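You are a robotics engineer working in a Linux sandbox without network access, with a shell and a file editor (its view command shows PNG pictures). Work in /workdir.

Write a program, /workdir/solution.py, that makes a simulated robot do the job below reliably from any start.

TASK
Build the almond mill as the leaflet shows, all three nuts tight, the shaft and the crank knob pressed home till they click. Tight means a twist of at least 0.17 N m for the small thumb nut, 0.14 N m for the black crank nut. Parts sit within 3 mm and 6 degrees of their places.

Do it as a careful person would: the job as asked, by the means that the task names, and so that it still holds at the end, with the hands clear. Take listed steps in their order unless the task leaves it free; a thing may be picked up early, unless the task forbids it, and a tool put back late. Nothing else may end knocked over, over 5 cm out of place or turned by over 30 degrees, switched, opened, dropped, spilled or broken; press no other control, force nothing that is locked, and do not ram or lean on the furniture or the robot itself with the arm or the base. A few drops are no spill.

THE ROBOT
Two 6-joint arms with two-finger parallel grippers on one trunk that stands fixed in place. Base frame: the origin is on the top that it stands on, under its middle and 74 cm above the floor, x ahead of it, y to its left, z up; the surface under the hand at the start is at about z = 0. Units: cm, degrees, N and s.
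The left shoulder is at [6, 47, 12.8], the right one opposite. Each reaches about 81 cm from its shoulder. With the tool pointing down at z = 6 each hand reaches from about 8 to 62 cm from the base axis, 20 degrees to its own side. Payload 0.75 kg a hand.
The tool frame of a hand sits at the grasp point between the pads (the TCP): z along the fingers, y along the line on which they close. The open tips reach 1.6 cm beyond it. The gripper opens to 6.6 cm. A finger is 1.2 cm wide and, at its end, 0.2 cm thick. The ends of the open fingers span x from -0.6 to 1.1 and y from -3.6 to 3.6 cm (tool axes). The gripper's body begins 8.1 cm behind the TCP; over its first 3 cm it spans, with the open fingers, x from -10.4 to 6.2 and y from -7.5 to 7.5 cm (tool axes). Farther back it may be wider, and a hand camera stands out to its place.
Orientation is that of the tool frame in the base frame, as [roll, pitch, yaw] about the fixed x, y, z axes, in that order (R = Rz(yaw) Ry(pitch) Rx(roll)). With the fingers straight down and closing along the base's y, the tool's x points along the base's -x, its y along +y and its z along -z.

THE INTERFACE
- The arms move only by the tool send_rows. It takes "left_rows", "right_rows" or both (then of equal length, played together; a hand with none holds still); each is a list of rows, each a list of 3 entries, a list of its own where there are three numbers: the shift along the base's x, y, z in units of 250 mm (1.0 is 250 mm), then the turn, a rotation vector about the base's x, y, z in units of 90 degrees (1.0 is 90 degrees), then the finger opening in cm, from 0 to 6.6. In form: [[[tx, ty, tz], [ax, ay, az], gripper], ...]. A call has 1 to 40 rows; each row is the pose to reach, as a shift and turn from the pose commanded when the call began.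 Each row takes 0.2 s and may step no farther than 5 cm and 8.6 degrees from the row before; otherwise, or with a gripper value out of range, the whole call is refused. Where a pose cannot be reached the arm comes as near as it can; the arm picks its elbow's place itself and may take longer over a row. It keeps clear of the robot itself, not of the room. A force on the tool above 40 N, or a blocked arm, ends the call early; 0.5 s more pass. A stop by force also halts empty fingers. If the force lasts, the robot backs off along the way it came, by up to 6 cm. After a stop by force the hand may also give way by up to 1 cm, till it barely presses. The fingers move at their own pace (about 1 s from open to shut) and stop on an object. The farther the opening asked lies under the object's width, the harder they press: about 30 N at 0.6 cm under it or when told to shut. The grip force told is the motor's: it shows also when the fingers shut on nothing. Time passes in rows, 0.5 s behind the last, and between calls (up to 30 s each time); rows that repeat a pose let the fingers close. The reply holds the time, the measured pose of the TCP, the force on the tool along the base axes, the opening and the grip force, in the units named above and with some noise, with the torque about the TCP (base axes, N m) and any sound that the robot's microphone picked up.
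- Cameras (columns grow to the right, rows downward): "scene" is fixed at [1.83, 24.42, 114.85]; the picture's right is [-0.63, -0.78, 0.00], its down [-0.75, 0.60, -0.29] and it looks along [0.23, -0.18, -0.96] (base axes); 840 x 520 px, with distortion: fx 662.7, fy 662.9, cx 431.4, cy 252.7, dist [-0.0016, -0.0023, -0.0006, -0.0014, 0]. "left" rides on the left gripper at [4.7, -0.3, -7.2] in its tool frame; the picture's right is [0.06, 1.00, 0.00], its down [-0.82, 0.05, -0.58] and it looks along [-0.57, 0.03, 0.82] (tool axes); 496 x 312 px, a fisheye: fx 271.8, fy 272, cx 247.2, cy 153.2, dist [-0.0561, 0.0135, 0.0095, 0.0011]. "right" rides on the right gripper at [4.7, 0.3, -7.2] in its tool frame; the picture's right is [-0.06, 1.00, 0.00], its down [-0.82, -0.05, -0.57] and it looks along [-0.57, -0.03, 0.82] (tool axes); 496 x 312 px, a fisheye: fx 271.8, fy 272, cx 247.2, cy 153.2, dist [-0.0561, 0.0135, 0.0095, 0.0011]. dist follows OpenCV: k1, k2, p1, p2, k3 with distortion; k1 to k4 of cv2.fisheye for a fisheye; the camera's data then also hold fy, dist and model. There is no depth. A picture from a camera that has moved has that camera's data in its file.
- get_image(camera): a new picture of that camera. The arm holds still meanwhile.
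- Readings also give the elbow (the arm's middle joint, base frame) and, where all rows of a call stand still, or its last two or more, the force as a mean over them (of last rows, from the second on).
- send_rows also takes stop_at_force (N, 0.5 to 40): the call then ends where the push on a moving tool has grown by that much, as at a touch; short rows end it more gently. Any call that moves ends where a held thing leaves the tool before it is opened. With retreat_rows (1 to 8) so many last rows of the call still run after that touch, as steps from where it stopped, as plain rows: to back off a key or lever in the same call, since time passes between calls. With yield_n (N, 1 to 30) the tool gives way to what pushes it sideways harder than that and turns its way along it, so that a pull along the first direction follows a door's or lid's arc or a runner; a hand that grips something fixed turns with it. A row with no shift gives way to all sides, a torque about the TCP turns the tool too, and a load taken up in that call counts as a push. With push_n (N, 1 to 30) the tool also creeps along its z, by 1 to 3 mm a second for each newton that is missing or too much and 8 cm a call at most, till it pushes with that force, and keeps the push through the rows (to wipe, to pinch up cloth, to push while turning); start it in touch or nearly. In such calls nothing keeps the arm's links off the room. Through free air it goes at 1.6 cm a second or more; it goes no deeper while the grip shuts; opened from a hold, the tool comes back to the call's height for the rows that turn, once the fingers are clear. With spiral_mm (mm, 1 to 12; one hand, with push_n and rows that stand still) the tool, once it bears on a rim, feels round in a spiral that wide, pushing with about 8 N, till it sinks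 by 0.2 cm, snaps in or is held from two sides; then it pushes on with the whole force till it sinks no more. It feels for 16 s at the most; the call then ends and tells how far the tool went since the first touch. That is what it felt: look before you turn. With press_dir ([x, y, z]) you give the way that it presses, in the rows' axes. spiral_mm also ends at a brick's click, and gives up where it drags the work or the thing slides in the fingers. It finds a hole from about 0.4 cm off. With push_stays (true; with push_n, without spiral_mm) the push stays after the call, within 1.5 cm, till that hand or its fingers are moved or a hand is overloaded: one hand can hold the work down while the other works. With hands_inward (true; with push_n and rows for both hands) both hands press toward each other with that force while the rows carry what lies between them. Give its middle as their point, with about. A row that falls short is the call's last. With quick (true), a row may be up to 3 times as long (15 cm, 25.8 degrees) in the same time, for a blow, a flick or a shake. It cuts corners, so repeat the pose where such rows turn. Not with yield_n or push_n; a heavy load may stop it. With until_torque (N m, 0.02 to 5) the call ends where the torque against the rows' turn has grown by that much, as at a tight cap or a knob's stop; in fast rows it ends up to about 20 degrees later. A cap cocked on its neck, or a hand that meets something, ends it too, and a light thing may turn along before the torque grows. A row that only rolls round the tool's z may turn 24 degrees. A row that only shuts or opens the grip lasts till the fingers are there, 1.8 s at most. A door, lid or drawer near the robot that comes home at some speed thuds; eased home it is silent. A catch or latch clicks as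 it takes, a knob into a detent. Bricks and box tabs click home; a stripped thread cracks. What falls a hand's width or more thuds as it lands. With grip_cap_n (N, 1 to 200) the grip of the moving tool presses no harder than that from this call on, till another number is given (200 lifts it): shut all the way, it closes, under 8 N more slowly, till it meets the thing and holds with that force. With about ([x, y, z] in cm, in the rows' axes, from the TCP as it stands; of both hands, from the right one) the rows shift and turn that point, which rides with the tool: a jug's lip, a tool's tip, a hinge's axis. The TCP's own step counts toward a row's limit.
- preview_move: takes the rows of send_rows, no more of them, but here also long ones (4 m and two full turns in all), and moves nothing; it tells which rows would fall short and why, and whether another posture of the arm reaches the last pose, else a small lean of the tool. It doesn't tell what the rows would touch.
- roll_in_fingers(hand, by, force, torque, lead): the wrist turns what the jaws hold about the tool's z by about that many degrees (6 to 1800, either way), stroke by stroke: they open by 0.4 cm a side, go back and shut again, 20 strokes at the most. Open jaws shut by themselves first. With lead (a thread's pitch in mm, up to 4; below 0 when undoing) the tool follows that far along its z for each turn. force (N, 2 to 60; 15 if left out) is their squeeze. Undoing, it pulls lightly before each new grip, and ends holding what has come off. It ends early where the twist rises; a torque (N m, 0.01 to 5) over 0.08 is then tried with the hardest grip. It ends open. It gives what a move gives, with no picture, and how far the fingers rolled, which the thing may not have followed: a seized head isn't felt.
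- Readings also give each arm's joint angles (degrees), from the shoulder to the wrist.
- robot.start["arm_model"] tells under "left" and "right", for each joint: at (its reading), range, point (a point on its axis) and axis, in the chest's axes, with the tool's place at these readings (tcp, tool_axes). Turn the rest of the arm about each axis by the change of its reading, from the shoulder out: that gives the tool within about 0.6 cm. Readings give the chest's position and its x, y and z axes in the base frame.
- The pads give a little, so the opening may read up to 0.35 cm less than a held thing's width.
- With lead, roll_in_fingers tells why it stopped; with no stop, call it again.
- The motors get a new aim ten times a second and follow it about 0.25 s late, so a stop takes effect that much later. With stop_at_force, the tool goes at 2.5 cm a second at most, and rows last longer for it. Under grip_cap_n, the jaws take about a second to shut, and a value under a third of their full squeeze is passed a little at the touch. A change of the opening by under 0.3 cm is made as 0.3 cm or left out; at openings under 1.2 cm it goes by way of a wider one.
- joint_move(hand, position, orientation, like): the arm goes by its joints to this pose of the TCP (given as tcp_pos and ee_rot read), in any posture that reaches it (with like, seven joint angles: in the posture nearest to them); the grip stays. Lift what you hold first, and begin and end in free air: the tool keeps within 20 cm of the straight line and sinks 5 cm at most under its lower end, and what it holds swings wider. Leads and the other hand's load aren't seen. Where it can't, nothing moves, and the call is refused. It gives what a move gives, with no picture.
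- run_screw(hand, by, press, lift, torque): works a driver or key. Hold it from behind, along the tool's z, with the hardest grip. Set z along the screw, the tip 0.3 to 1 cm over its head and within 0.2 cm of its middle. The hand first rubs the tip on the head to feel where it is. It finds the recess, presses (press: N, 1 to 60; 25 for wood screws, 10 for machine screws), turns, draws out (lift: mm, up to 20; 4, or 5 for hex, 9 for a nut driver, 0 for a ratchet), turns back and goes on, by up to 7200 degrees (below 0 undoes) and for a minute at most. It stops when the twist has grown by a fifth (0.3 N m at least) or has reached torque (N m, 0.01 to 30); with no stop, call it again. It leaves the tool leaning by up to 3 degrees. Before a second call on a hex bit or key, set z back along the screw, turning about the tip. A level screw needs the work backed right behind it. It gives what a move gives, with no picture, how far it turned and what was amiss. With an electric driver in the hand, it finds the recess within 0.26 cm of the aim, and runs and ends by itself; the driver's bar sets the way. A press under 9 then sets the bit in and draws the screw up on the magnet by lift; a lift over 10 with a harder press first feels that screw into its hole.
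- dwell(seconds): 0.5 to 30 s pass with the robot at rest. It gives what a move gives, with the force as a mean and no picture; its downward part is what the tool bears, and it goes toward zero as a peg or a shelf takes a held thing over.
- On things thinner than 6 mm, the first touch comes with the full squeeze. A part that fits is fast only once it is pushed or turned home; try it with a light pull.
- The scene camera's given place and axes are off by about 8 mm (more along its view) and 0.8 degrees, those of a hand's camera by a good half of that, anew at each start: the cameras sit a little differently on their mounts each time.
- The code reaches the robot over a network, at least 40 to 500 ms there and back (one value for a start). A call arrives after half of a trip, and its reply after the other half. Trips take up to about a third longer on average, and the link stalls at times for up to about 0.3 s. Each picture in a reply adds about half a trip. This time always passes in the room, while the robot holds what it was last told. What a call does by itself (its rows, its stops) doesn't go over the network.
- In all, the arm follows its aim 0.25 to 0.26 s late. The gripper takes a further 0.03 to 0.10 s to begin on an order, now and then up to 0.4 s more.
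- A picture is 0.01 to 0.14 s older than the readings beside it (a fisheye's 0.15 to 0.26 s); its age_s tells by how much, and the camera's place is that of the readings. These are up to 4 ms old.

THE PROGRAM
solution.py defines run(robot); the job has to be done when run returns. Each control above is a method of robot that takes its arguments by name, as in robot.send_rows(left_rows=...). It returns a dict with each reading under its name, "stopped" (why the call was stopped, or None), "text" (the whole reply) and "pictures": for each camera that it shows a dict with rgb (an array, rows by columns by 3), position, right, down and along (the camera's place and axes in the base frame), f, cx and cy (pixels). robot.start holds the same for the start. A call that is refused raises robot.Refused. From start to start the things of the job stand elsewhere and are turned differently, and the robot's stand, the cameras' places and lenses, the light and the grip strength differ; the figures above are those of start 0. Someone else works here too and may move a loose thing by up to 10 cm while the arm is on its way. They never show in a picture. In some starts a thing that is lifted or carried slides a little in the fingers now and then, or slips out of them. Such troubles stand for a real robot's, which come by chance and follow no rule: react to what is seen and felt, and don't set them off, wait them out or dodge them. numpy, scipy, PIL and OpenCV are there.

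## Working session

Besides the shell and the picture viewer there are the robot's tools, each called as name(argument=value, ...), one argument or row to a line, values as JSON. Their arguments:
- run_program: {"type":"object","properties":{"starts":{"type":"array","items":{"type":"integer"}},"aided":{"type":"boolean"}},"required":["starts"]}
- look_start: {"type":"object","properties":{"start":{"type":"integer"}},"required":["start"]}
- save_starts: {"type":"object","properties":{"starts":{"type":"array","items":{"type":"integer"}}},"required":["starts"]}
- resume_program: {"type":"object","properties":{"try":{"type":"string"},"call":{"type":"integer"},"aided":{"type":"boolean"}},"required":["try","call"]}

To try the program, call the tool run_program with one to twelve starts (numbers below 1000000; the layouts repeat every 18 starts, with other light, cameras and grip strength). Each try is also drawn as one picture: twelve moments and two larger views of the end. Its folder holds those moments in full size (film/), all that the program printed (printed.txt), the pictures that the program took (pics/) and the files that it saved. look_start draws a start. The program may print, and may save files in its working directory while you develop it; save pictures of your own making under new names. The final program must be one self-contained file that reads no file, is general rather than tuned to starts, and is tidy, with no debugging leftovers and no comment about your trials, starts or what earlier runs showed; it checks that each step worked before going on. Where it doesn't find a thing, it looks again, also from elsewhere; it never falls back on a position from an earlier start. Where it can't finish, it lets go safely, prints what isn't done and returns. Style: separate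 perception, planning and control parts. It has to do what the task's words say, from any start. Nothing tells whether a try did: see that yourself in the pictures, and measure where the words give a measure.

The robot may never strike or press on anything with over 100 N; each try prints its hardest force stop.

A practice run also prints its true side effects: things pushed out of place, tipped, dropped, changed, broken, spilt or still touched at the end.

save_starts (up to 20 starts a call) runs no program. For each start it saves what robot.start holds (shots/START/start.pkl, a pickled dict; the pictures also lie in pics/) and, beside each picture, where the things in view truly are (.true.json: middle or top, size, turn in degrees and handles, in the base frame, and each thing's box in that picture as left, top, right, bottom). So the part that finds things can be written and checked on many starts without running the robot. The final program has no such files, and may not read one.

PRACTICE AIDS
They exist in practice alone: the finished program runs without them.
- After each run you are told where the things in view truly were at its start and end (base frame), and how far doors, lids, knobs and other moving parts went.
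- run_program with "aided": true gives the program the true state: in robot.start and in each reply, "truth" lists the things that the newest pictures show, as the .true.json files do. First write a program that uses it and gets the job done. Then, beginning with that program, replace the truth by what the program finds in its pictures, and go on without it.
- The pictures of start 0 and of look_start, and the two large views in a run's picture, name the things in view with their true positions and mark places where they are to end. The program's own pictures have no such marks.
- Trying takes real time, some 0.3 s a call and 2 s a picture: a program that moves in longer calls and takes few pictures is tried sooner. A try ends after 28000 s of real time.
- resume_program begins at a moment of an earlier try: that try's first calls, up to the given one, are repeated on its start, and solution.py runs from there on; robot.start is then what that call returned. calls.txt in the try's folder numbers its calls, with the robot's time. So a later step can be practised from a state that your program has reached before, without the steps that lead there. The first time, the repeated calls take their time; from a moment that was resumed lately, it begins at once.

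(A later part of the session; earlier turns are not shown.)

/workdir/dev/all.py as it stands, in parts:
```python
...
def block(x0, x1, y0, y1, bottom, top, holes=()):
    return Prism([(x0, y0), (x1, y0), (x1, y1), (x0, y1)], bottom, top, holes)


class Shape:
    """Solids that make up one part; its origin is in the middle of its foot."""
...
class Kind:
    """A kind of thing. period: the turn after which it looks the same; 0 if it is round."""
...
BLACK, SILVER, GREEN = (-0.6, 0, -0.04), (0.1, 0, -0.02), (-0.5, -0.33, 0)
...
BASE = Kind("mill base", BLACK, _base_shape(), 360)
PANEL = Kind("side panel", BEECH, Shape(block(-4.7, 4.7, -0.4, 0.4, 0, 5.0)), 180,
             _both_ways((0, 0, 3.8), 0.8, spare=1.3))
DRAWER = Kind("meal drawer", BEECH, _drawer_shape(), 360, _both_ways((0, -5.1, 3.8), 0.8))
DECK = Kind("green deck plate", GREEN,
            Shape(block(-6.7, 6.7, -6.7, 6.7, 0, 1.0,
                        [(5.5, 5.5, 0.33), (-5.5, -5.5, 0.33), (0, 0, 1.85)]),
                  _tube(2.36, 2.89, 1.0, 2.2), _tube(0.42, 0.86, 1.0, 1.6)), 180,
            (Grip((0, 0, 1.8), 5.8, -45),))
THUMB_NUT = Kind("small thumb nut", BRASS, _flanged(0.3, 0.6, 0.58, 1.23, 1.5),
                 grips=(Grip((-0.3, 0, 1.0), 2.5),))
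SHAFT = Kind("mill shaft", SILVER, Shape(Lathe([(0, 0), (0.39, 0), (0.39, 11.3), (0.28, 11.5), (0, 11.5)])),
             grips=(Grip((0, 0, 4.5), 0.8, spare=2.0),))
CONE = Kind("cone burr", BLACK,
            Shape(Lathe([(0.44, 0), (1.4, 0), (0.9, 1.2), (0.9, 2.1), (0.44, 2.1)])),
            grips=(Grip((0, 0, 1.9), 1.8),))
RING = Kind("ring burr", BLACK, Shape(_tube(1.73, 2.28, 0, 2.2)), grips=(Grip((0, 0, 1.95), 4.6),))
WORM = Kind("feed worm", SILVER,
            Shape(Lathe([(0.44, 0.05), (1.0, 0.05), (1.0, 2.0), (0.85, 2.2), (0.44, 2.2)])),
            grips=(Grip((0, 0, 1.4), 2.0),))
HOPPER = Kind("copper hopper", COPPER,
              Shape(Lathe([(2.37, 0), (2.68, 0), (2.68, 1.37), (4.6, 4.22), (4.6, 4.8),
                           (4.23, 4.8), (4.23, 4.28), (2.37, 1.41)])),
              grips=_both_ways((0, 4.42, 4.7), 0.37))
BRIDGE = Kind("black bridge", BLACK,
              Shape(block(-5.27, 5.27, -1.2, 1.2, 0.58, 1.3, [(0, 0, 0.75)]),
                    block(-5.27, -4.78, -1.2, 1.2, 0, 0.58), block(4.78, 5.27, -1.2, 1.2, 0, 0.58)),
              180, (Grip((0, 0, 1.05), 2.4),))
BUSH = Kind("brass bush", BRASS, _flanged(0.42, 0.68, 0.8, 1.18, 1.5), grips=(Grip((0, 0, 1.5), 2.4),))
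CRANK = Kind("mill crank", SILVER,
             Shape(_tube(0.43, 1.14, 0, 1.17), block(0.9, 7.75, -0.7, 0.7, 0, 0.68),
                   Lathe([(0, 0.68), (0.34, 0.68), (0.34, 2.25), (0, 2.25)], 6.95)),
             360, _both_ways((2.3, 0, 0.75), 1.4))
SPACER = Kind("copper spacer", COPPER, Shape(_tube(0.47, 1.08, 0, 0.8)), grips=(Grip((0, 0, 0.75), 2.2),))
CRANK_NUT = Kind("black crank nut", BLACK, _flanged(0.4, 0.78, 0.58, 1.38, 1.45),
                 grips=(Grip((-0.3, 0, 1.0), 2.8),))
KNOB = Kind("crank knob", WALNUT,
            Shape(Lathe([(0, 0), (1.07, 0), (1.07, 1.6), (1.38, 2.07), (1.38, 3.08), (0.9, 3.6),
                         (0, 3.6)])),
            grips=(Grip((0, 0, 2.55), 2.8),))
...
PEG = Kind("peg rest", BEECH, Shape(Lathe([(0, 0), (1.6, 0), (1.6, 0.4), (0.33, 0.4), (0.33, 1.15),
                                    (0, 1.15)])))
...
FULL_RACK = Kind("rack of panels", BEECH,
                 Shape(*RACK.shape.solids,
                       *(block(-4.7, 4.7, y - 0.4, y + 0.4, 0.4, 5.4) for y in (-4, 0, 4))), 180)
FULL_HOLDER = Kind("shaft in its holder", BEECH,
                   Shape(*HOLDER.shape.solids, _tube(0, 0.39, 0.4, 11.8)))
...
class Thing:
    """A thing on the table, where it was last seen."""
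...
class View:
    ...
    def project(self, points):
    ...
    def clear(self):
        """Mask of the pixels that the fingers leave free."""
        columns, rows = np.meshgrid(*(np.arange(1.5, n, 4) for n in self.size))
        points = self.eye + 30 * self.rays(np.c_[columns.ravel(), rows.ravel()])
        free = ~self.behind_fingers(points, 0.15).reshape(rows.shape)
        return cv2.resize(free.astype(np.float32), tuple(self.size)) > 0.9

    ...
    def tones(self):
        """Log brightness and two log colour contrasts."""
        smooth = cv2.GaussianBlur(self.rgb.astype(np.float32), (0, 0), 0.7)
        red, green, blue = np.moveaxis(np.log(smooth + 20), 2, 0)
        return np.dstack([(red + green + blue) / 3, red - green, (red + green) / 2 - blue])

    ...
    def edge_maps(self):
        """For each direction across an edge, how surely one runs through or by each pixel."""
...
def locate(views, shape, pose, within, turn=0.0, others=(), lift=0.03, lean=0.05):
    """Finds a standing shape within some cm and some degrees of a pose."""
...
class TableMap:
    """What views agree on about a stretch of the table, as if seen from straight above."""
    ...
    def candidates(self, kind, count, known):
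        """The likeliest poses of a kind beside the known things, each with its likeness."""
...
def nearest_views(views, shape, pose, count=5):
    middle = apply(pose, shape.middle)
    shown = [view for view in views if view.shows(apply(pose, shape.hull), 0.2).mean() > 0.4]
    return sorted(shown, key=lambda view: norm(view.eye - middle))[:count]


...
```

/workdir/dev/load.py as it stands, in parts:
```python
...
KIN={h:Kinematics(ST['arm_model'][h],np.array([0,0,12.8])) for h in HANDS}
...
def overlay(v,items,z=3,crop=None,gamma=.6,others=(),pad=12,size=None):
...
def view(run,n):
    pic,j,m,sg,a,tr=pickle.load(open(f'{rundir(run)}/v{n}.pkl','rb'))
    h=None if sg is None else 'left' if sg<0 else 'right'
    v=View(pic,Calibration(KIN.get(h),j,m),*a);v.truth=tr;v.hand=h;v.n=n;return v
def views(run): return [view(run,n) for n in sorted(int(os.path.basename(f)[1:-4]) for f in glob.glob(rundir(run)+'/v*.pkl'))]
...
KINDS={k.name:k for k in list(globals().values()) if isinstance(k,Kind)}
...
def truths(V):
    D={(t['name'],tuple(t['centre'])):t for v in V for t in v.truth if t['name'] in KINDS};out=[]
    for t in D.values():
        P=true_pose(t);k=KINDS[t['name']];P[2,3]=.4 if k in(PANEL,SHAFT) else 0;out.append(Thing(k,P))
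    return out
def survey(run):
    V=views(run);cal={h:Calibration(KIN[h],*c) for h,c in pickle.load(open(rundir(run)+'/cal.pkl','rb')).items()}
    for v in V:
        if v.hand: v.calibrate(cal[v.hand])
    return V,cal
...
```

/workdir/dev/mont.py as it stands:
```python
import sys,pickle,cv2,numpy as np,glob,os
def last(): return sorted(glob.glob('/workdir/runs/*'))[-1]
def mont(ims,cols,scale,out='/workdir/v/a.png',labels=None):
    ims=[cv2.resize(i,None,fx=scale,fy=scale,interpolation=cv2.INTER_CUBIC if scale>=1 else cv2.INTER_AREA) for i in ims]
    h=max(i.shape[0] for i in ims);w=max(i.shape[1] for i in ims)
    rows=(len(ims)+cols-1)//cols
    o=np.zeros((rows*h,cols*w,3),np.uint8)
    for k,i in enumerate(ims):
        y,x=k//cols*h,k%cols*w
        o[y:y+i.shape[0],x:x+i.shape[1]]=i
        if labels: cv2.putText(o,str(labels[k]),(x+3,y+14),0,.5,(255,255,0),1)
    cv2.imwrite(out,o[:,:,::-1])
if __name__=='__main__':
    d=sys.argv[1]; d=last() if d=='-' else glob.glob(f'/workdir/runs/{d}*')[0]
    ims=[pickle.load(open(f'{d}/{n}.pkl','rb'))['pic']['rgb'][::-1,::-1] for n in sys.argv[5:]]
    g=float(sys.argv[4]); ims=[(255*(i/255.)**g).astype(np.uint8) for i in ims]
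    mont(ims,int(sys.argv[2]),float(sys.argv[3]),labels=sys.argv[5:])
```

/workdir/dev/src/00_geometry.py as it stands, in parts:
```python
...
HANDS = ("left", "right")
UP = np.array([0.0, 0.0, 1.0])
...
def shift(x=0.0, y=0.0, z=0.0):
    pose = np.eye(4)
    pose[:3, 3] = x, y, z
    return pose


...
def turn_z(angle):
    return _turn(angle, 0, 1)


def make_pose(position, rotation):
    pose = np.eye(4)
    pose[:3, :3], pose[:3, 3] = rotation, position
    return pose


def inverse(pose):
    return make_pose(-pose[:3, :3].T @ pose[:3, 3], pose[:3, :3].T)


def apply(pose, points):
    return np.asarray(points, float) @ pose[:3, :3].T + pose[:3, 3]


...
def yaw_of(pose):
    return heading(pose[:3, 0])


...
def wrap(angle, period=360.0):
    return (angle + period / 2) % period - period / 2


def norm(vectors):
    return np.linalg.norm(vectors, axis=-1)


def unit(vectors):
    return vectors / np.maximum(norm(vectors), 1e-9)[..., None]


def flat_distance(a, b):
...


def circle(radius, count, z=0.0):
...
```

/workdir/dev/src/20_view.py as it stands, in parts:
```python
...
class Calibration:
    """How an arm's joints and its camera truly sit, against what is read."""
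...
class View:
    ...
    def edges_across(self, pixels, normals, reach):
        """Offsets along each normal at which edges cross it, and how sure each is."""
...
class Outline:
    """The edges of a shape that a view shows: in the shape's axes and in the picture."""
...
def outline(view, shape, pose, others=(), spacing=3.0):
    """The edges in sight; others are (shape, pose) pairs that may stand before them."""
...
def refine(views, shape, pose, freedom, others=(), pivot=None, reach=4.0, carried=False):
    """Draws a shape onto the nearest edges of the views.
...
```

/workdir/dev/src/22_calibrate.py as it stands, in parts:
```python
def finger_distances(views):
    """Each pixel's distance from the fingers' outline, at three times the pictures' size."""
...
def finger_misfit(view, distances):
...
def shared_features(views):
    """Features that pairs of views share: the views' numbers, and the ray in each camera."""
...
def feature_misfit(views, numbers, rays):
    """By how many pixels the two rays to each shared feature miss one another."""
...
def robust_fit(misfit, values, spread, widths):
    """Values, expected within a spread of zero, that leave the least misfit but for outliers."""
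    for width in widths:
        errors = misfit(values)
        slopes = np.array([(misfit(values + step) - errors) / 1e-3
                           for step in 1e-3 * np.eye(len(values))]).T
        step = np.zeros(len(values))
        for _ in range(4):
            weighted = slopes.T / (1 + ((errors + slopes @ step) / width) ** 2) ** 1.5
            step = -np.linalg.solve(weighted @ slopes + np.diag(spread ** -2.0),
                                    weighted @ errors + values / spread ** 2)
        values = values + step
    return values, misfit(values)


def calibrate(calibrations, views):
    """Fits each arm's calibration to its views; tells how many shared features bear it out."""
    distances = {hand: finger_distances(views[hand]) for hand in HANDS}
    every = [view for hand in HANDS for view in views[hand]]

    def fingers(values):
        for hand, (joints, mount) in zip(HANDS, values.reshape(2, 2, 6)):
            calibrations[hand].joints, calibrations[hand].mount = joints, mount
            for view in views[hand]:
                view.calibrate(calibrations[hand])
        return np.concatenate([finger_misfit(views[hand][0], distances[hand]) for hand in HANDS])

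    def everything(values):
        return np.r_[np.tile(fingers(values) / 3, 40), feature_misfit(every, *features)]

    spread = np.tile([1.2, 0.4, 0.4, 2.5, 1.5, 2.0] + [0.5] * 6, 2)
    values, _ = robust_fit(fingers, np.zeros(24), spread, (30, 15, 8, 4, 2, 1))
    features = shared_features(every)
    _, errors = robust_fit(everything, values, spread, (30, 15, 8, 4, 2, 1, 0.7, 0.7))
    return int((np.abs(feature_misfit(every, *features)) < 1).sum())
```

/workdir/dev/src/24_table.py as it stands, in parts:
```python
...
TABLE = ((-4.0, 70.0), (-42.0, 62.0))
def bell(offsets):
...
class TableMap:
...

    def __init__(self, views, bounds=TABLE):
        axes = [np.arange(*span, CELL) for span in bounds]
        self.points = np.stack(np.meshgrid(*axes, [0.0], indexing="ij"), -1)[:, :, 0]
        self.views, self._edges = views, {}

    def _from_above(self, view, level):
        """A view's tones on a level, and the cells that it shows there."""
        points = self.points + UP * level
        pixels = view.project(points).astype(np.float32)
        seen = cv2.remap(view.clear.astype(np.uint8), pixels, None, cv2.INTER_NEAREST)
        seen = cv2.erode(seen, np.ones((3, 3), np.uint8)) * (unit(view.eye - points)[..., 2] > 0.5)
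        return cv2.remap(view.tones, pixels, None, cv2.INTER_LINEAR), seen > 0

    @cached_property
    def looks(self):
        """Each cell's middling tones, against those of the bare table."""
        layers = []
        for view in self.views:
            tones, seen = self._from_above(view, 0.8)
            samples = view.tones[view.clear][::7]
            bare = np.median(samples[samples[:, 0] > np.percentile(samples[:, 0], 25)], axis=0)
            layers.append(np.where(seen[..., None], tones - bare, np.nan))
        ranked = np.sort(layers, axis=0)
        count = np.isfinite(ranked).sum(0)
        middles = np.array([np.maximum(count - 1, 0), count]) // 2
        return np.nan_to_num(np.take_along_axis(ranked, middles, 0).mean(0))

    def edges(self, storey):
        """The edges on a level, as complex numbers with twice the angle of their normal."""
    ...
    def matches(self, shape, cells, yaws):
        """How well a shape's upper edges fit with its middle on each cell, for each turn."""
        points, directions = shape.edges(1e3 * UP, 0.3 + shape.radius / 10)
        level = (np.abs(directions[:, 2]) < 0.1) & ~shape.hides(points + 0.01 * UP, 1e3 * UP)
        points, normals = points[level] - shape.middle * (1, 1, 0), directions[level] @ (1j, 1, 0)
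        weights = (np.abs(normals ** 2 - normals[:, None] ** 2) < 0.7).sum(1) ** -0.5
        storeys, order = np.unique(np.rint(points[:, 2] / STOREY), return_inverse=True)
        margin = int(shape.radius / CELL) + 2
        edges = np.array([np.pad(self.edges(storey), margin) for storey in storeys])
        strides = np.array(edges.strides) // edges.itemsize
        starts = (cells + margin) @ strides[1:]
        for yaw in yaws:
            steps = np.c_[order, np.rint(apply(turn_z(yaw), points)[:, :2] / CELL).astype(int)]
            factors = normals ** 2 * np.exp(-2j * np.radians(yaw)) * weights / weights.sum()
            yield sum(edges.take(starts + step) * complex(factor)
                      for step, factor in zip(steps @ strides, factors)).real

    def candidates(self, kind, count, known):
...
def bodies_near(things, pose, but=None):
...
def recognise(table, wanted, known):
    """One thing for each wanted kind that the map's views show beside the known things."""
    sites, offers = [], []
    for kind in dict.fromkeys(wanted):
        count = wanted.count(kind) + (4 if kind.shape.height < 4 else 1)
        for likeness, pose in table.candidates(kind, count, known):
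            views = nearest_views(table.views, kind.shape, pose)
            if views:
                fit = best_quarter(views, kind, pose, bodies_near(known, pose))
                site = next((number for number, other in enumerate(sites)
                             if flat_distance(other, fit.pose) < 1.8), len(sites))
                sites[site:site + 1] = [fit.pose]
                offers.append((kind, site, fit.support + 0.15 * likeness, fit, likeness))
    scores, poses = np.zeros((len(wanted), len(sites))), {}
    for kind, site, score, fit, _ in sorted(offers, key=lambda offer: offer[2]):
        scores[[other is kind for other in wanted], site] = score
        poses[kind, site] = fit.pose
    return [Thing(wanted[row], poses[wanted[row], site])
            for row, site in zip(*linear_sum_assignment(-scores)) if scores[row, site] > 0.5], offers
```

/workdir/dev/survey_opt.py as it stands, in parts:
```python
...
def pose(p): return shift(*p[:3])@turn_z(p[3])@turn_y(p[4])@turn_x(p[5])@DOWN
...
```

```bash
cd /workdir/dev; free -m; cat > t.py <<'E'
from load import *
V,cal=survey('023_start25');ims=[v.rgb for v in V if not v.hand]
for s in (18,23):
    V,cal=survey(f'023_start{s}');T=truths(V);V=[v for v in V if v.hand and v.opening>6];t=[t for t in T if t.kind is CRANK][0]
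    w=nearest_views(V,CRANK.shape,t.pose);f=locate(w,CRANK.shape,t.pose,1,3);print(f.support)
    ims.append(np.hstack([overlay(v,[(CRANK.shape,f.pose)],crop=0,size=160)[:160,:160] for v in w]))
    K=[Thing(KINDS[n],p) for n,p in pickle.load(open(f'/workdir/runs/023_start{s}/things.pkl','rb'))][:5]
    print([(p[:2,3].round().tolist(),round(yaw_of(p)),round(l,2)) for l,p in TableMap(V).candidates(CRANK,10,K)],t.pose[:2,3])
mont(ims,2,1)
E
time python3 t.py
```

```text
               total        used        free      shared  buff/cache   available
Mem:            3984         346        3298          13         562        3637
Swap:              0           0           0
0.7382766074883589
[([19.0, -28.0], 0, np.float64(0.99)), ([19.0, -27.0], 132, np.float64(1.0)), ([19.0, -27.0], -136, np.float64(0.99)), ([23.0, 32.0], 72, np.float64(0.99)), ([23.0, 32.0], -52, np.float64(1.0)), ([17.0, -1.0], 180, np.float64(0.9)), ([23.0, 32.0], 168, np.float64(0.99)), ([50.0, 8.0], -52, np.float64(0.83)), ([50.0, 8.0], 52, np.float64(0.78)), ([50.0, 8.0], -136, np.float64(0.8))] [17.2  -1.32]
0.736001966374558
[([21.0, -21.0], -96, np.float64(1.0)), ([21.0, -21.0], 36, np.float64(0.99)), ([21.0, -21.0], -172, np.float64(1.0)), ([21.0, -21.0], 112, np.float64(0.99)), ([45.0, 1.0], 164, np.float64(0.76)), ([45.0, 1.0], 24, np.float64(0.89)), ([45.0, 1.0], -116, np.float64(0.81)), ([10.0, -0.0], 32, np.float64(0.9)), ([19.0, 46.0], 112, np.float64(0.85)), ([19.0, 46.0], -124, np.float64(0.75))] [10.14 -0.15]
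real	0m7.360s
user	0m5.425s
sys	0m0.621s
```

View /workdir/v/a.png

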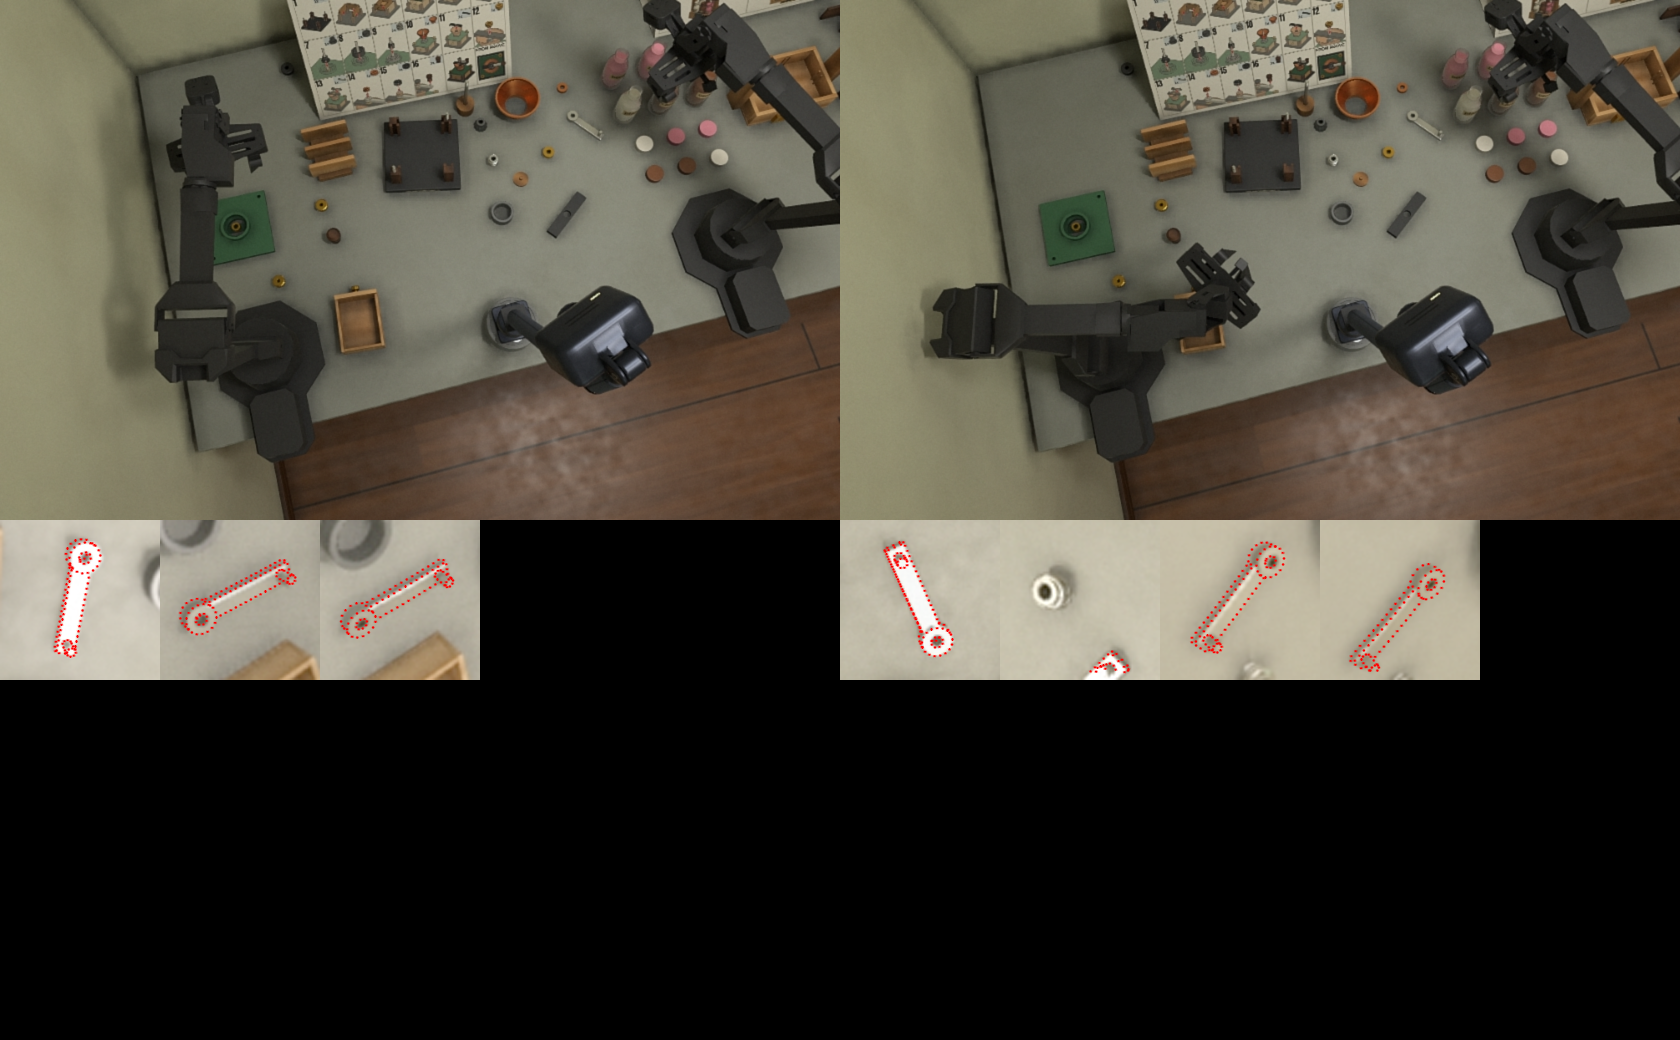

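```bash
cd /workdir/dev; python3 - <<'E'
s=open('src/24_table.py').read()
s=s.replace('''            yield sum(edges.take(starts + step) * complex(factor)
                      for step, factor in zip(steps @ strides, factors)).real
''','''            yield np.minimum(*(sum(edges.take(starts + step) * complex(factor)
                                   for step, factor in zip(steps[half] @ strides, factors[half])).real
                               / weights[half].sum() for half in halves))
''').replace(" * weights / weights.sum()\n"," * weights\n").replace('''        starts = (cells''','''        halves = points[:, 0] > 0, points[:, 0] <= 0
        starts = (cells''')
s=s.replace("linear_sum_assignment(-scores))","linear_sum_assignment(-np.maximum(scores, 0.5)))")
open('src/24_table.py','w').write(s)
E
cat > t.py <<'E'
from load import *
from multiprocessing import Pool
def explained(view,things):
    samples=view.tones[view.clear][::7];bare=np.median(samples[samples[:,0]>np.percentile(samples[:,0],25)],axis=0)
    busy=cv2.GaussianBlur(view.edge_maps.max(0),(0,0),2)
    odd=((bell((view.tones-bare)/(.45,.08,.08))<.5)|(busy>np.median(busy[view.clear])+.22)).astype(np.uint8)
    odd[~view.clear]=1
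    for t in things:
        u=view.project(apply(t.pose,t.kind.shape.hull));h=cv2.convexHull(np.rint(u).astype(np.int32))
        if np.ptp(u,axis=0).max()<400: cv2.fillConvexPoly(odd,h,0);cv2.polylines(odd,[h],True,0,11)
    odd[~view.clear]=1
    return cv2.morphologyEx(odd,cv2.MORPH_CLOSE,cv2.getStructuringElement(cv2.MORPH_ELLIPSE,(31,31)))==0
def one(s):
    V,cal=survey(f'023_start{s}');V=[v for v in V if v.hand and v.opening>6]
    K=[Thing(KINDS[n],p) for n,p in pickle.load(open(f'/workdir/runs/023_start{s}/things.pkl','rb'))]
    P=np.stack(np.meshgrid(np.arange(-10,75.),np.arange(-55,66.),np.arange(1.5,30,1.5),indexing='ij'),-1);free=0;seen=0;E=[]
    for v in V:
        e=explained(v,K);u=v.project(P).astype(np.float32).reshape(len(P),-1,2);E.append(np.where(e[...,None],v.rgb,v.rgb*(1,.5,.5)).astype(np.uint8)[::-1,::-1])
        free=free+cv2.remap(e.astype(np.uint8),u,None,cv2.INTER_NEAREST).reshape(P.shape[:3]);seen=seen+cv2.remap(v.clear.astype(np.uint8),u,None,cv2.INTER_NEAREST).reshape(P.shape[:3])
    H=np.cumprod((free<=.15*seen)&(seen>0),2).sum(2)*1.5
    im=cv2.applyColorMap((H*8).astype(np.uint8),cv2.COLORMAP_TURBO)[::-1,::-1,::-1];im=cv2.resize(im,None,fx=4,fy=4,interpolation=0)
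    for t in K: cv2.circle(im,(int((65.5-t.pose[1,3])*4),int((74.5-t.pose[0,3])*4)),3,(255,255,255),-1)
    return [im,E[14],E[4]]
with Pool(2) as p: R=p.map(one,(18,21,25,26))
mont(sum(R,[]),3,1)
E
time python3 t.py
```

```text
real	0m4.686s
user	0m6.133s
sys	0m0.584s
```

View /workdir/v/a.png

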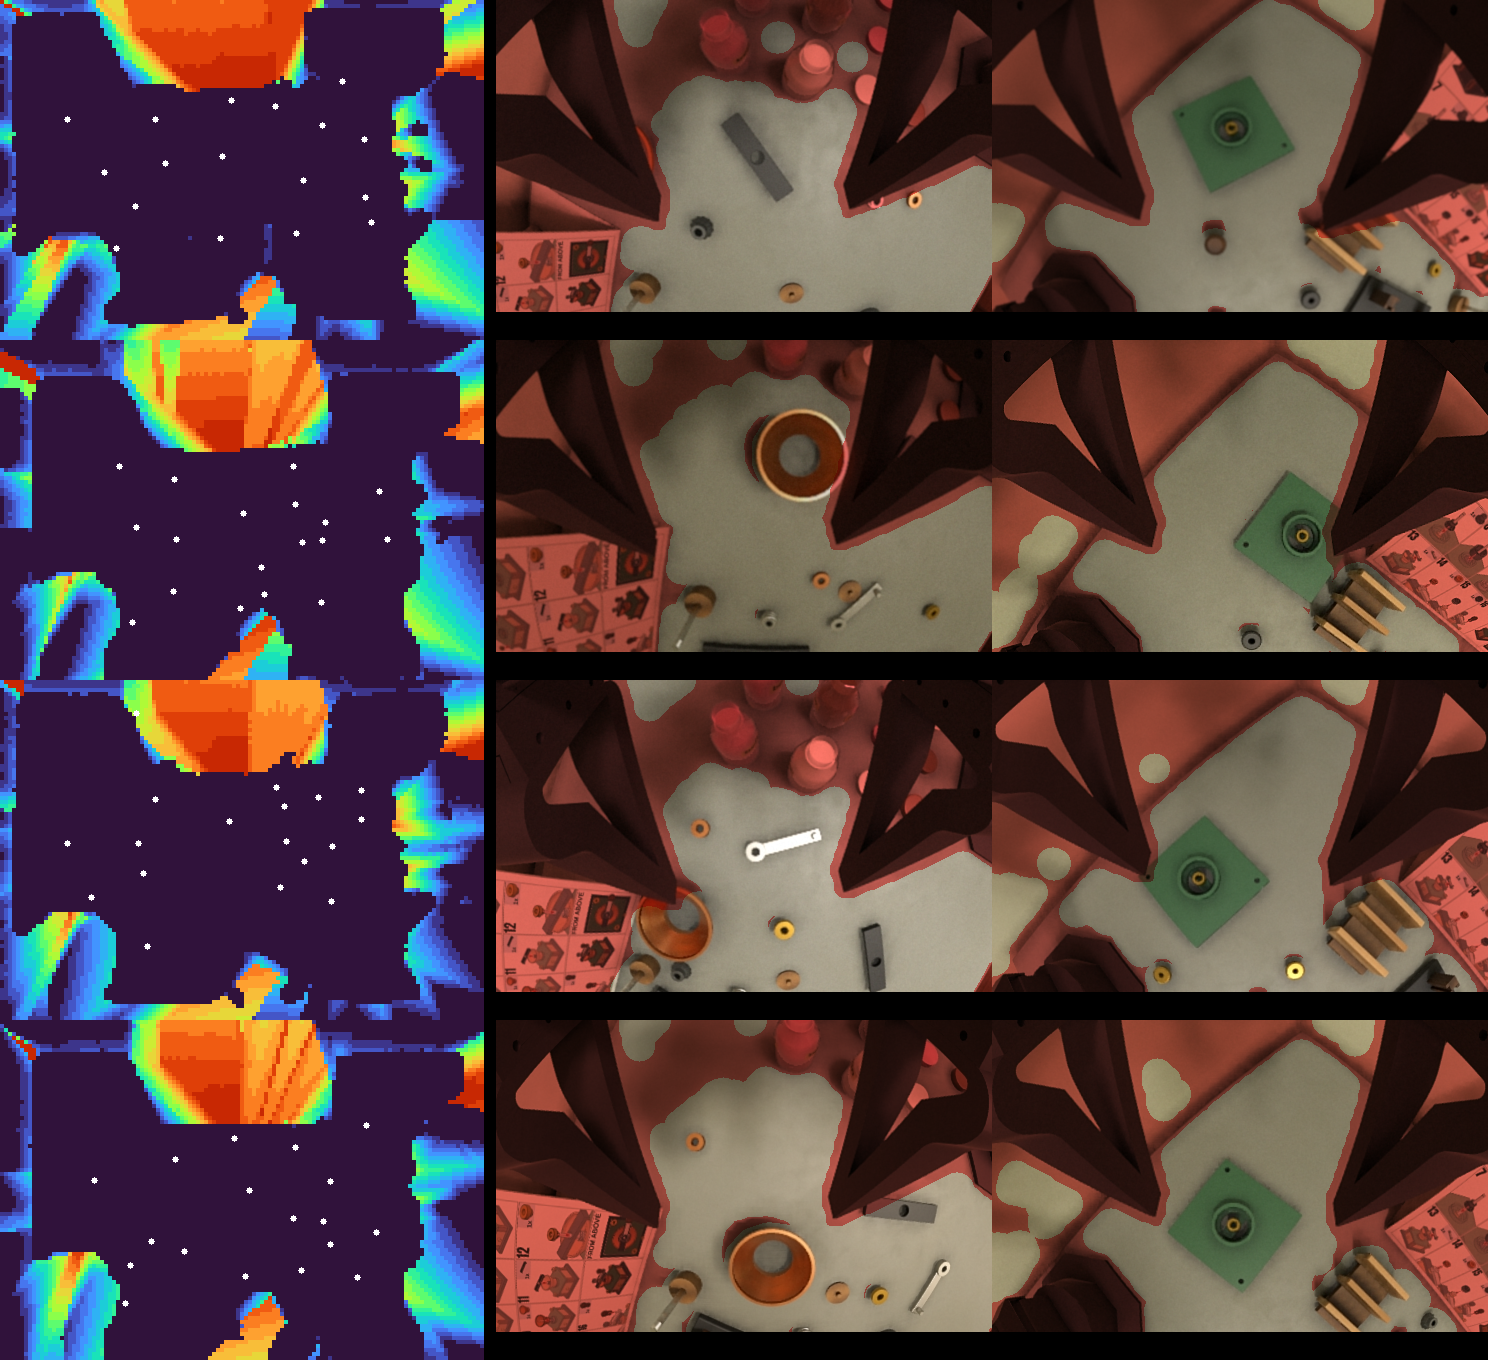

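```bash
cd /workdir/dev; python3 - <<'E'
s=open('src/22_calibrate.py').read()
a=s.index("def calibrate(")
s=s[:a]+'''def edge_sightings(view, thing, others):
    """Points of a thing, with the pixel and the normal of the edge that a view shows at each."""
    fit = refine([view], *thing.body, (0.3, 0.3, 0.1, 0, 0, 0), others)
    edges = outline(view, thing.kind.shape, fit.pose, others, spacing=8.0)
    if fit.support < 0.55 or not len(edges.points):
        return None
    offsets, sure = view.edges_across(edges.pixels, edges.normals, 1.0)
    pixels = edges.pixels + edges.normals * np.take_along_axis(offsets, sure.argmax(1)[:, None], 1)
    good = sure.max(1) > 0.5
    return Outline(edges.points[good], pixels[good], edges.normals[good])


class Calibrator:
    """Fits the arms' calibrations to views: by the fingers, shared features and known things."""

    SPREAD = np.tile([1.2, 0.4, 0.4, 2.5, 1.5, 2.0] + [0.5] * 6, 2)

    def __init__(self, calibrations, views):
        self.calibrations, self.by_hand = calibrations, views
        self.views = [view for hand in HANDS for view in views[hand]]
        self.distances = {hand: finger_distances(views[hand]) for hand in HANDS}
        self.values = robust_fit(self._fingers, np.zeros(24), self.SPREAD, (30, 15, 8, 4, 2, 1))
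        self.features = shared_features(self.views)
        self.values = robust_fit(self._fingers_and_features, self.values, self.SPREAD,
                                 (30, 15, 8, 4, 2, 1, 0.7, 0.7))

    def _fingers(self, values):
        for hand, (joints, mount) in zip(HANDS, values.reshape(2, 2, 6)):
            self.calibrations[hand].joints, self.calibrations[hand].mount = joints, mount
            for view in self.by_hand[hand]:
                view.calibrate(self.calibrations[hand])
        return np.concatenate([finger_misfit(self.by_hand[hand][0], self.distances[hand])
                               for hand in HANDS])

    def _fingers_and_features(self, values):
        """The fingers count many times over, so that the features cannot outvote them."""
        return np.r_[np.tile(self._fingers(values) / 3, 40),
                     feature_misfit(self.views, *self.features)]

    def feature_points(self):
        """Where the shared features lie."""
        numbers, rays = self.features
        poses = np.array([view.pose for view in self.views])[numbers]
        first, second = np.einsum("nkij,nkj->kni", poses[..., :3, :3], rays)
        normal = np.cross(first, second)
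        sure = (norm(normal) > 0.15) & (np.abs(feature_misfit(self.views, numbers, rays)) < 1)
        reach = (np.cross(poses[:, 1, :3, 3] - poses[:, 0, :3, 3], second) * normal).sum(1)
        return poses[sure, 0, :3, 3] + first[sure] * (reach[sure] / norm(normal[sure]) ** 2)[:, None]

    def level(self, things):
        """Refits the calibrations, and the things' places, so that they stand on the table."""
        sightings = [(view, number, edges) for number, thing in enumerate(things)
                     for view in nearest_views(self.views, *thing.body, count=8)
                     if (edges := edge_sightings(view, thing, bodies_near(things, thing.pose, thing)))]
        poses = [thing.pose for thing in things]

        def misfit(values):
            errors = [self._fingers_and_features(values[:24])]
            for thing, pose, (x, y, yaw) in zip(things, poses, values[24:].reshape(-1, 3)):
                thing.pose = shift(x, y) @ pose @ turn_z(yaw * bool(thing.kind.period))
            for view, number, edges in sightings:
                pixels = view.project(apply(things[number].pose, edges.points))
                errors.append(((pixels - edges.pixels) * edges.normals).sum(1) / 1.5)
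            return np.concatenate(errors)

        extra = np.ones(3 * len(things))
        self.values = robust_fit(misfit, np.r_[self.values, 0 * extra], np.r_[self.SPREAD, extra],
                                 (3, 1.5, 0.7))[:24]
'''
s=s.replace('''        values = values + step
    return values, misfit(values)''','''        values = values + step
    misfit(values)
    return values''')
open('src/22_calibrate.py','w').write(s)
s=open('src/24_table.py').read()
s=s.replace("def __init__(self, views, bounds=TABLE):","def __init__(self, views, screens=(), bounds=TABLE):")
s=s.replace('''        self.views, self._edges = views, {}
''','''        self.views, self._edges = views, {}
        self.masks = {view: (view.clear & ~view.covered_by(screens)).astype(np.uint8)
                      for view in views}
''').replace("cv2.remap(view.clear.astype(np.uint8), pixels","cv2.remap(self.masks[view], pixels")
s=s.replace('''            samples = view.tones[view.clear][::7]
            bare = np.median(samples[samples[:, 0] > np.percentile(samples[:, 0], 25)], axis=0)
''','').replace("tones - bare","tones - view.table_tones")
s+='''

def find_leaflet(points):
    """The leaning board on which most of the features lie, as a list of one thing or none."""
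    points = points[points[:, 2] > 2]
    if len(points) < 60:
        return []
    a, b, c = np.random.default_rng(0).choice(points, (3, 200))
    normals = unit(np.cross(b - a, c - a))
    near = (np.abs(((points - a[:, None]) * normals[:, None]).sum(2)) < 0.4) & (norm(normals) > 0.5)[:, None]
    points = points[near[near.sum(1).argmax()]]
    normal = np.linalg.svd(points - points.mean(0), full_matrices=False)[2][2]
    across = unit(np.cross(UP, normal))
    pose = make_pose(points.mean(0), np.c_[across, np.cross(normal, across), normal])
    low, high = np.percentile(apply(inverse(pose), points), (0.3, 99.7), axis=0)
    board = block(low[0] - 2, high[0] + 2, -pose[2, 3] / pose[2, 1], high[1] + 2.5, -0.2, 0.2)
    return [Thing(Kind("leaflet", SILVER, Shape(board)), pose)]


class Clutter:
    """How high things may stand that are neither bare table nor known, cm by cm."""

    CORNER, STEP = np.array([-10.0, -60.0]), 1.5

    def __init__(self, views, things):
        axes = np.arange(self.CORNER[0], 75), np.arange(self.CORNER[1], 66), np.arange(1, 14) * self.STEP
        points = np.stack(np.meshgrid(*axes, indexing="ij"), -1)
        shown = free = 0
        for view in views:
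            pixels = view.project(points).astype(np.float32).reshape(len(points), -1, 2)
            masks = np.dstack([view.clear, self._accounted_for(view, things)]).astype(np.uint8)
            marks = cv2.remap(masks, pixels, None, cv2.INTER_NEAREST).reshape(*points.shape[:3], 2)
            steep = unit(view.eye - points)[..., 2] > 0.6
            shown, free = shown + marks[..., 0] * steep, free + marks[..., 1] * steep
        self.heights = np.cumprod((free <= 0.2 * shown) & (shown > 0), axis=2).sum(2) * self.STEP

    @staticmethod
    def _accounted_for(view, things):
        busy = cv2.GaussianBlur(view.edge_maps.max(0), (0, 0), 2)
        odd = ((bell((view.tones - view.table_tones) / (0.45, 0.08, 0.08)) < 0.5)
               | (busy > np.median(busy[view.clear]) + 0.22))
        known = cv2.dilate(view.covered_by(things).astype(np.uint8), np.ones((11, 11), np.uint8))
        odd = (odd & (known == 0) | ~view.clear).astype(np.uint8)
        disc = cv2.getStructuringElement(cv2.MORPH_ELLIPSE, (31, 31))
        return cv2.morphologyEx(odd, cv2.MORPH_CLOSE, disc) == 0

    def __call__(self, points):
        """From 0 for a point clear of the clutter to 1 for a point well inside it."""
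        heights = map_coordinates(self.heights, (points[:, :2] - self.CORNER).T, order=1)
        return np.clip((1.2 * heights - points[:, 2]) / 4, 0, 1)
'''
open('src/24_table.py','w').write(s)
s=open('src/20_view.py').read()
s=s.replace('''    @cached_property
    def tones(self):''','''    def covered_by(self, things):
        """Mask of the pixels within the things' convex outlines."""
        mask = np.zeros(self.size[::-1], np.uint8)
        for shape, pose in (thing.body for thing in things):
            points = apply(pose, shape.edges(apply(inverse(pose), self.eye), 0.5)[0])
            points = points[unit(points - self.eye) @ self.pose[:3, 2] > 0.3]
            if len(points):
                cv2.fillConvexPoly(mask, cv2.convexHull(self.project(points).astype(np.int32)), 1)
        return mask > 0

    @cached_property
    def tones(self):''').replace('''    @cached_property
    def gradients(self):''','''    @cached_property
    def table_tones(self):
        samples = self.tones[self.clear][::7]
        return np.median(samples[samples[:, 0] > np.percentile(samples[:, 0], 25)], axis=0)

    @cached_property
    def gradients(self):''')
open('src/20_view.py','w').write(s)
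E
cat > rec.py <<'E'
from load import *
from multiprocessing import Pool
BIG=[BASE,DECK,DRAWER,FULL_RACK,HOPPER];SMALL=[FULL_HOLDER,PEG,THUMB_NUT,THUMB_NUT,CONE,RING,WORM,BRIDGE,BUSH,CRANK,SPACER,CRANK_NUT,KNOB]
def one(s):
    V=views(f'023_start{s}');T=truths(V);V=[v for v in V if v.hand and v.opening>6];tt=[time.time()];cal={h:Calibration(KIN[h]) for h in HANDS}
    C=Calibrator(cal,{h:[v for v in V if v.hand==h] for h in HANDS});L=find_leaflet(C.feature_points());tt.append(time.time())
    M=TableMap(V,L);K=[];O=[]
    for w in (BIG,SMALL):
        k,o=recognise(M,w,K+L);K+=k;O+=o;tt.append(time.time())
    out=str([k.name for k in BIG+SMALL if not any(t.kind is k for t in K)])
    for t in K:
        me=[o for o in O if o[3].pose is t.pose][0];tr=[x for x in T if x.kind is t.kind]
        rival=max([o[2] for o in O if flat_distance(o[3].pose,t.pose)<1.8 and o[0] is not t.kind],default=0);other=max([o[2] for o in O if o[0] is t.kind and not any(flat_distance(o[3].pose,k.pose)<1.8 for k in K)],default=0)
        e=min([(flat_distance(x.pose,t.pose),abs(wrap(yaw_of(x.pose)-yaw_of(t.pose),t.kind.period or 1))) for x in tr],default=(0,0))
        bad=e[0]>1.5 or e[1]>4
        if bad or me[2]<.66 or me[2]-other<.1: out+=f'\n   {"BAD" if bad else ""} {t.kind.name} {t.pose[:2,3]} sup {me[3].support:.2f} like {me[4]:.2f} = {me[2]:.2f} rival {rival:.2f} elsewhere {other:.2f} err {np.array(e)}'
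    C.level(K);tt.append(time.time());H=Clutter(V,K+L).heights;tt.append(time.time())
    pickle.dump({h:(c.joints,c.mount) for h,c in cal.items()},open(f'/workdir/runs/023_start{s}/cal.pkl','wb'))
    for h in HANDS:
        A=[];B=[]
        for t in T:
            w=nearest_views([v for v in V if v.hand==h],*t.body)
            if len(w)<3 or t.kind in(PANEL,SHAFT,WORM): continue
            f=locate(w,t.kind.shape,t.pose,.7,2 if t.kind.period else 0,lift=.5)
            if f.support>.6: A.append(t.pose[:3,3]);B.append(f.pose[:3,3])
        e=np.array(B)-A;out+=f'\n  {h[0]} {cal[h].joints} {cal[h].mount} k={len(A)} off {e.mean(0)} sd {e.std(0)}'
    im=cv2.applyColorMap((H*8).astype(np.uint8),cv2.COLORMAP_TURBO)[::-1,::-1,::-1];im=cv2.resize(im,None,fx=3,fy=3,interpolation=0)
    for t in K: cv2.circle(im,(int((65.5-t.pose[1,3])*3),int((74.5-t.pose[0,3])*3)),2,(255,255,255),-1)
    pickle.dump([(t.kind.name,t.pose) for t in K],open(f'/workdir/runs/023_start{s}/things.pkl','wb'))
    pickle.dump((H,L[0].kind.shape.low,L[0].kind.shape.high,L[0].pose),open(f'/workdir/runs/023_start{s}/clutter.pkl','wb'))
    return f'{s} n={len(K)} t={np.diff(tt).round()} leaflet {(L[0].kind.shape.high-L[0].kind.shape.low)[:2]} '+out,im,overlay(V[10],[L[0].body],z=.76)
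with Pool(2) as p: R=p.map(one,range(18,30))
for o in R: print(o[0])
mont([i[1] for i in R]+[i[2] for i in R[:4]],4,1)
E
time python3 rec.py
```

```text
18 n=18 t=[ 4. 18.  7.  3.  1.] leaflet [44.27 32.13] []
   BAD mill crank [10.7  -1.34] sup 0.53 like 0.90 = 0.66 rival 0.00 elsewhere 0.47 err [  6.51 178.44]
  l [ 0.73 -0.06 -0.23 -1.36  0.76  1.63] [-0.19  0.41  0.3  -0.59 -0.5   0.3 ] k=4 off [-0.09  0.01  0.01] sd [0.1  0.08 0.08]
  r [ 0.53 -0.18  0.18 -1.17 -0.94  1.88] [ 0.41  0.12  0.61  0.19 -0.36  0.04] k=6 off [0.2  0.06 0.02] sd [0.04 0.05 0.08]
19 n=18 t=[ 9. 18.  7.  4.  1.] leaflet [43.93 30.37] []
  l [ 0.97  0.32 -0.    0.62  0.81  0.19] [-0.01  0.05 -0.04 -0.25  0.56 -0.42] k=8 off [ 0.15  0.47 -0.1 ] sd [0.28 0.26 0.13]
  r [ 0.56  0.25 -0.49  1.65 -2.93 -2.61] [-0.13 -0.29 -0.03 -0.05  0.17  0.37] k=6 off [ 0.59  0.73 -0.23] sd [0.19 0.16 0.17]
20 n=18 t=[ 7. 16.  8.  3.  1.] leaflet [44.03 32.06] []
   BAD mill crank [ 17.2  -17.25] sup 0.61 like 0.85 = 0.74 rival 0.00 elsewhere 0.00 err [  6.8  179.68]
  l [ 1.07 -0.05 -0.45 -1.86  2.22 -1.03] [-0.09 -0.29  0.88 -0.35  0.03  0.36] k=5 off [-0.31  0.03  0.11] sd [0.12 0.15 0.05]
  r [ 1.59  0.02  0.18 -3.48 -1.28  1.54] [-0.05  0.39  0.94 -0.49  0.2   0.06] k=8 off [-0.06  0.06 -0.  ] sd [0.1  0.17 0.09]
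21 n=18 t=[ 5. 16. 10.  4.  1.] leaflet [44.25 31.18] []
    feed worm [33.34 -8.41] sup 0.47 like 0.77 = 0.59 rival 0.59 elsewhere 0.00 err [0.42 0.  ]
  l [ 0.89 -0.08  0.37 -0.82  0.43  2.68] [ 0.06 -0.05  0.08 -0.59  0.25  0.36] k=4 off [-0.17  0.14 -0.07] sd [0.1  0.15 0.03]
  r [-0.73  0.01  0.39  3.26 -1.49  0.63] [ 0.04 -0.04  0.09 -0.28 -0.07  0.25] k=6 off [ 0.16  0.38 -0.19] sd [0.04 0.07 0.07]
22 n=18 t=[ 7. 15.  9.  5.  1.] leaflet [44.13 31.25] []
  l [-0.62  0.04 -0.19  1.68  0.53  0.09] [ 0.16 -0.32 -0.06 -0.05  0.36  0.24] k=6 off [-0.07  0.01  0.07] sd [0.03 0.03 0.1 ]
  r [ 1.78  0.11  0.05 -4.76 -0.84 -3.28] [ 0.27 -0.19  0.96 -0.23  0.33  0.29] k=5 off [ 0.01 -0.17 -0.01] sd [0.05 0.11 0.09]
23 n=18 t=[11. 19.  7.  3.  1.] leaflet [43.78 29.85] []
  l [ 0.79  0.01  0.02 -2.23 -0.34  3.55] [ 0.49  0.14  0.06 -0.25 -0.21  0.03] k=6 off [ 0.1  -0.15 -0.11] sd [0.04 0.05 0.09]
  r [ 0.78  0.51 -0.25 -2.51 -0.17  0.96] [ 0.16 -0.12 -0.64  0.03 -0.58  0.84] k=7 off [ 0.09 -0.13 -0.16] sd [0.05 0.03 0.06]
24 n=18 t=[ 7. 16.  6.  3.  1.] leaflet [44.09 30.83] []
    feed worm [45.55  6.9 ] sup 0.55 like 0.67 = 0.65 rival 0.00 elsewhere 0.00 err [0.19 0.  ]
  l [ 0.81 -0.04  0.04 -2.48 -0.6   0.72] [-0.33  0.1   0.02 -0.51 -0.24 -0.06] k=5 off [ 0.21 -0.17 -0.11] sd [0.05 0.03 0.04]
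  r [-2.58 -0.14 -0.27  5.96  1.6  -1.52] [ 0.5  -0.39 -0.    0.09  0.32  0.1 ] k=8 off [ 0.07  0.04 -0.18] sd [0.15 0.09 0.2 ]
25 n=18 t=[ 6. 15.  8.  3.  1.] leaflet [44.68 31.94] []
  l [-1.92  0.03 -0.08  4.92 -0.49 -2.8 ] [-0.11 -0.38  0.24  0.03  0.26  0.29] k=5 off [0.09 0.18 0.05] sd [0.11 0.12 0.07]
  r [ 0.72 -0.15  0.38 -2.13 -0.4  -0.4 ] [ 0.57  0.38 -0.65 -0.52  0.07  0.44] k=7 off [-0.04 -0.06  0.04] sd [0.02 0.03 0.06]
26 n=18 t=[ 6. 18.  8.  3.  1.] leaflet [44.22 29.57] []
  l [ 0.63 -0.34 -0.17 -1.2   1.2  -2.75] [ 0.16 -0.38 -0.06 -0.43  0.46  0.08] k=5 off [-0.06  0.07  0.12] sd [0.06 0.06 0.1 ]
  r [ 0.22 -0.25  0.32 -0.31 -0.52 -2.25] [ 0.03 -0.2  -0.34 -0.21  0.13 -0.09] k=7 off [-0.01  0.09  0.09] sd [0.03 0.04 0.08]
27 n=17 t=[ 8. 18.  9.  3.  1.] leaflet [44.3  32.45] ['feed worm']
  l [-0.71  0.31 -0.14  3.08  2.75  1.43] [-0.03 -0.06  0.19 -0.34 -0.11 -0.08] k=4 off [-0.85  0.21  0.07] sd [0.04 0.08 0.07]
  r [ 0.66 -0.03  0.34 -0.74  0.38 -3.78] [-0.33  0.06 -0.05  0.25  0.49  0.04] k=8 off [-0.58  0.19 -0.01] sd [0.11 0.09 0.05]
28 n=18 t=[ 5. 18.  8.  3.  1.] leaflet [44.05 31.65] []
  l [-0.33  0.1  -0.06  1.62  0.89  0.94] [ 0.38  0.29 -0.85 -0.17 -0.   -0.34] k=7 off [-0.27  0.18  0.  ] sd [0.05 0.04 0.07]
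  r [-1.07 -0.13  0.05  3.45  0.68  2.52] [ 0.27  0.06  0.87 -0.21  0.05 -0.16] k=6 off [-0.24  0.3  -0.06] sd [0.06 0.06 0.12]
29 n=18 t=[ 8. 18.  8.  3.  1.] leaflet [44.56 31.66] []
    feed worm [26.02 -4.3 ] sup 0.53 like 0.84 = 0.66 rival 0.00 elsewhere 0.00 err [0.16 0.  ]
  l [ 1.15 -0.15 -0.   -3.36  0.02  0.59] [ 0.17 -0.21  0.46 -0.41  0.03  0.29] k=4 off [ 0.   -0.19 -0.01] sd [0.02 0.02 0.06]
  r [-1.07 -0.03 -0.12  2.44  0.63 -1.71] [-0.08 -0.16  0.14 -0.33  0.37  0.24] k=9 off [ 0.03  0.03 -0.09] sd [0.15 0.12 0.16]
real	3m52.699s
user	6m12.959s
sys	0m3.057s
```

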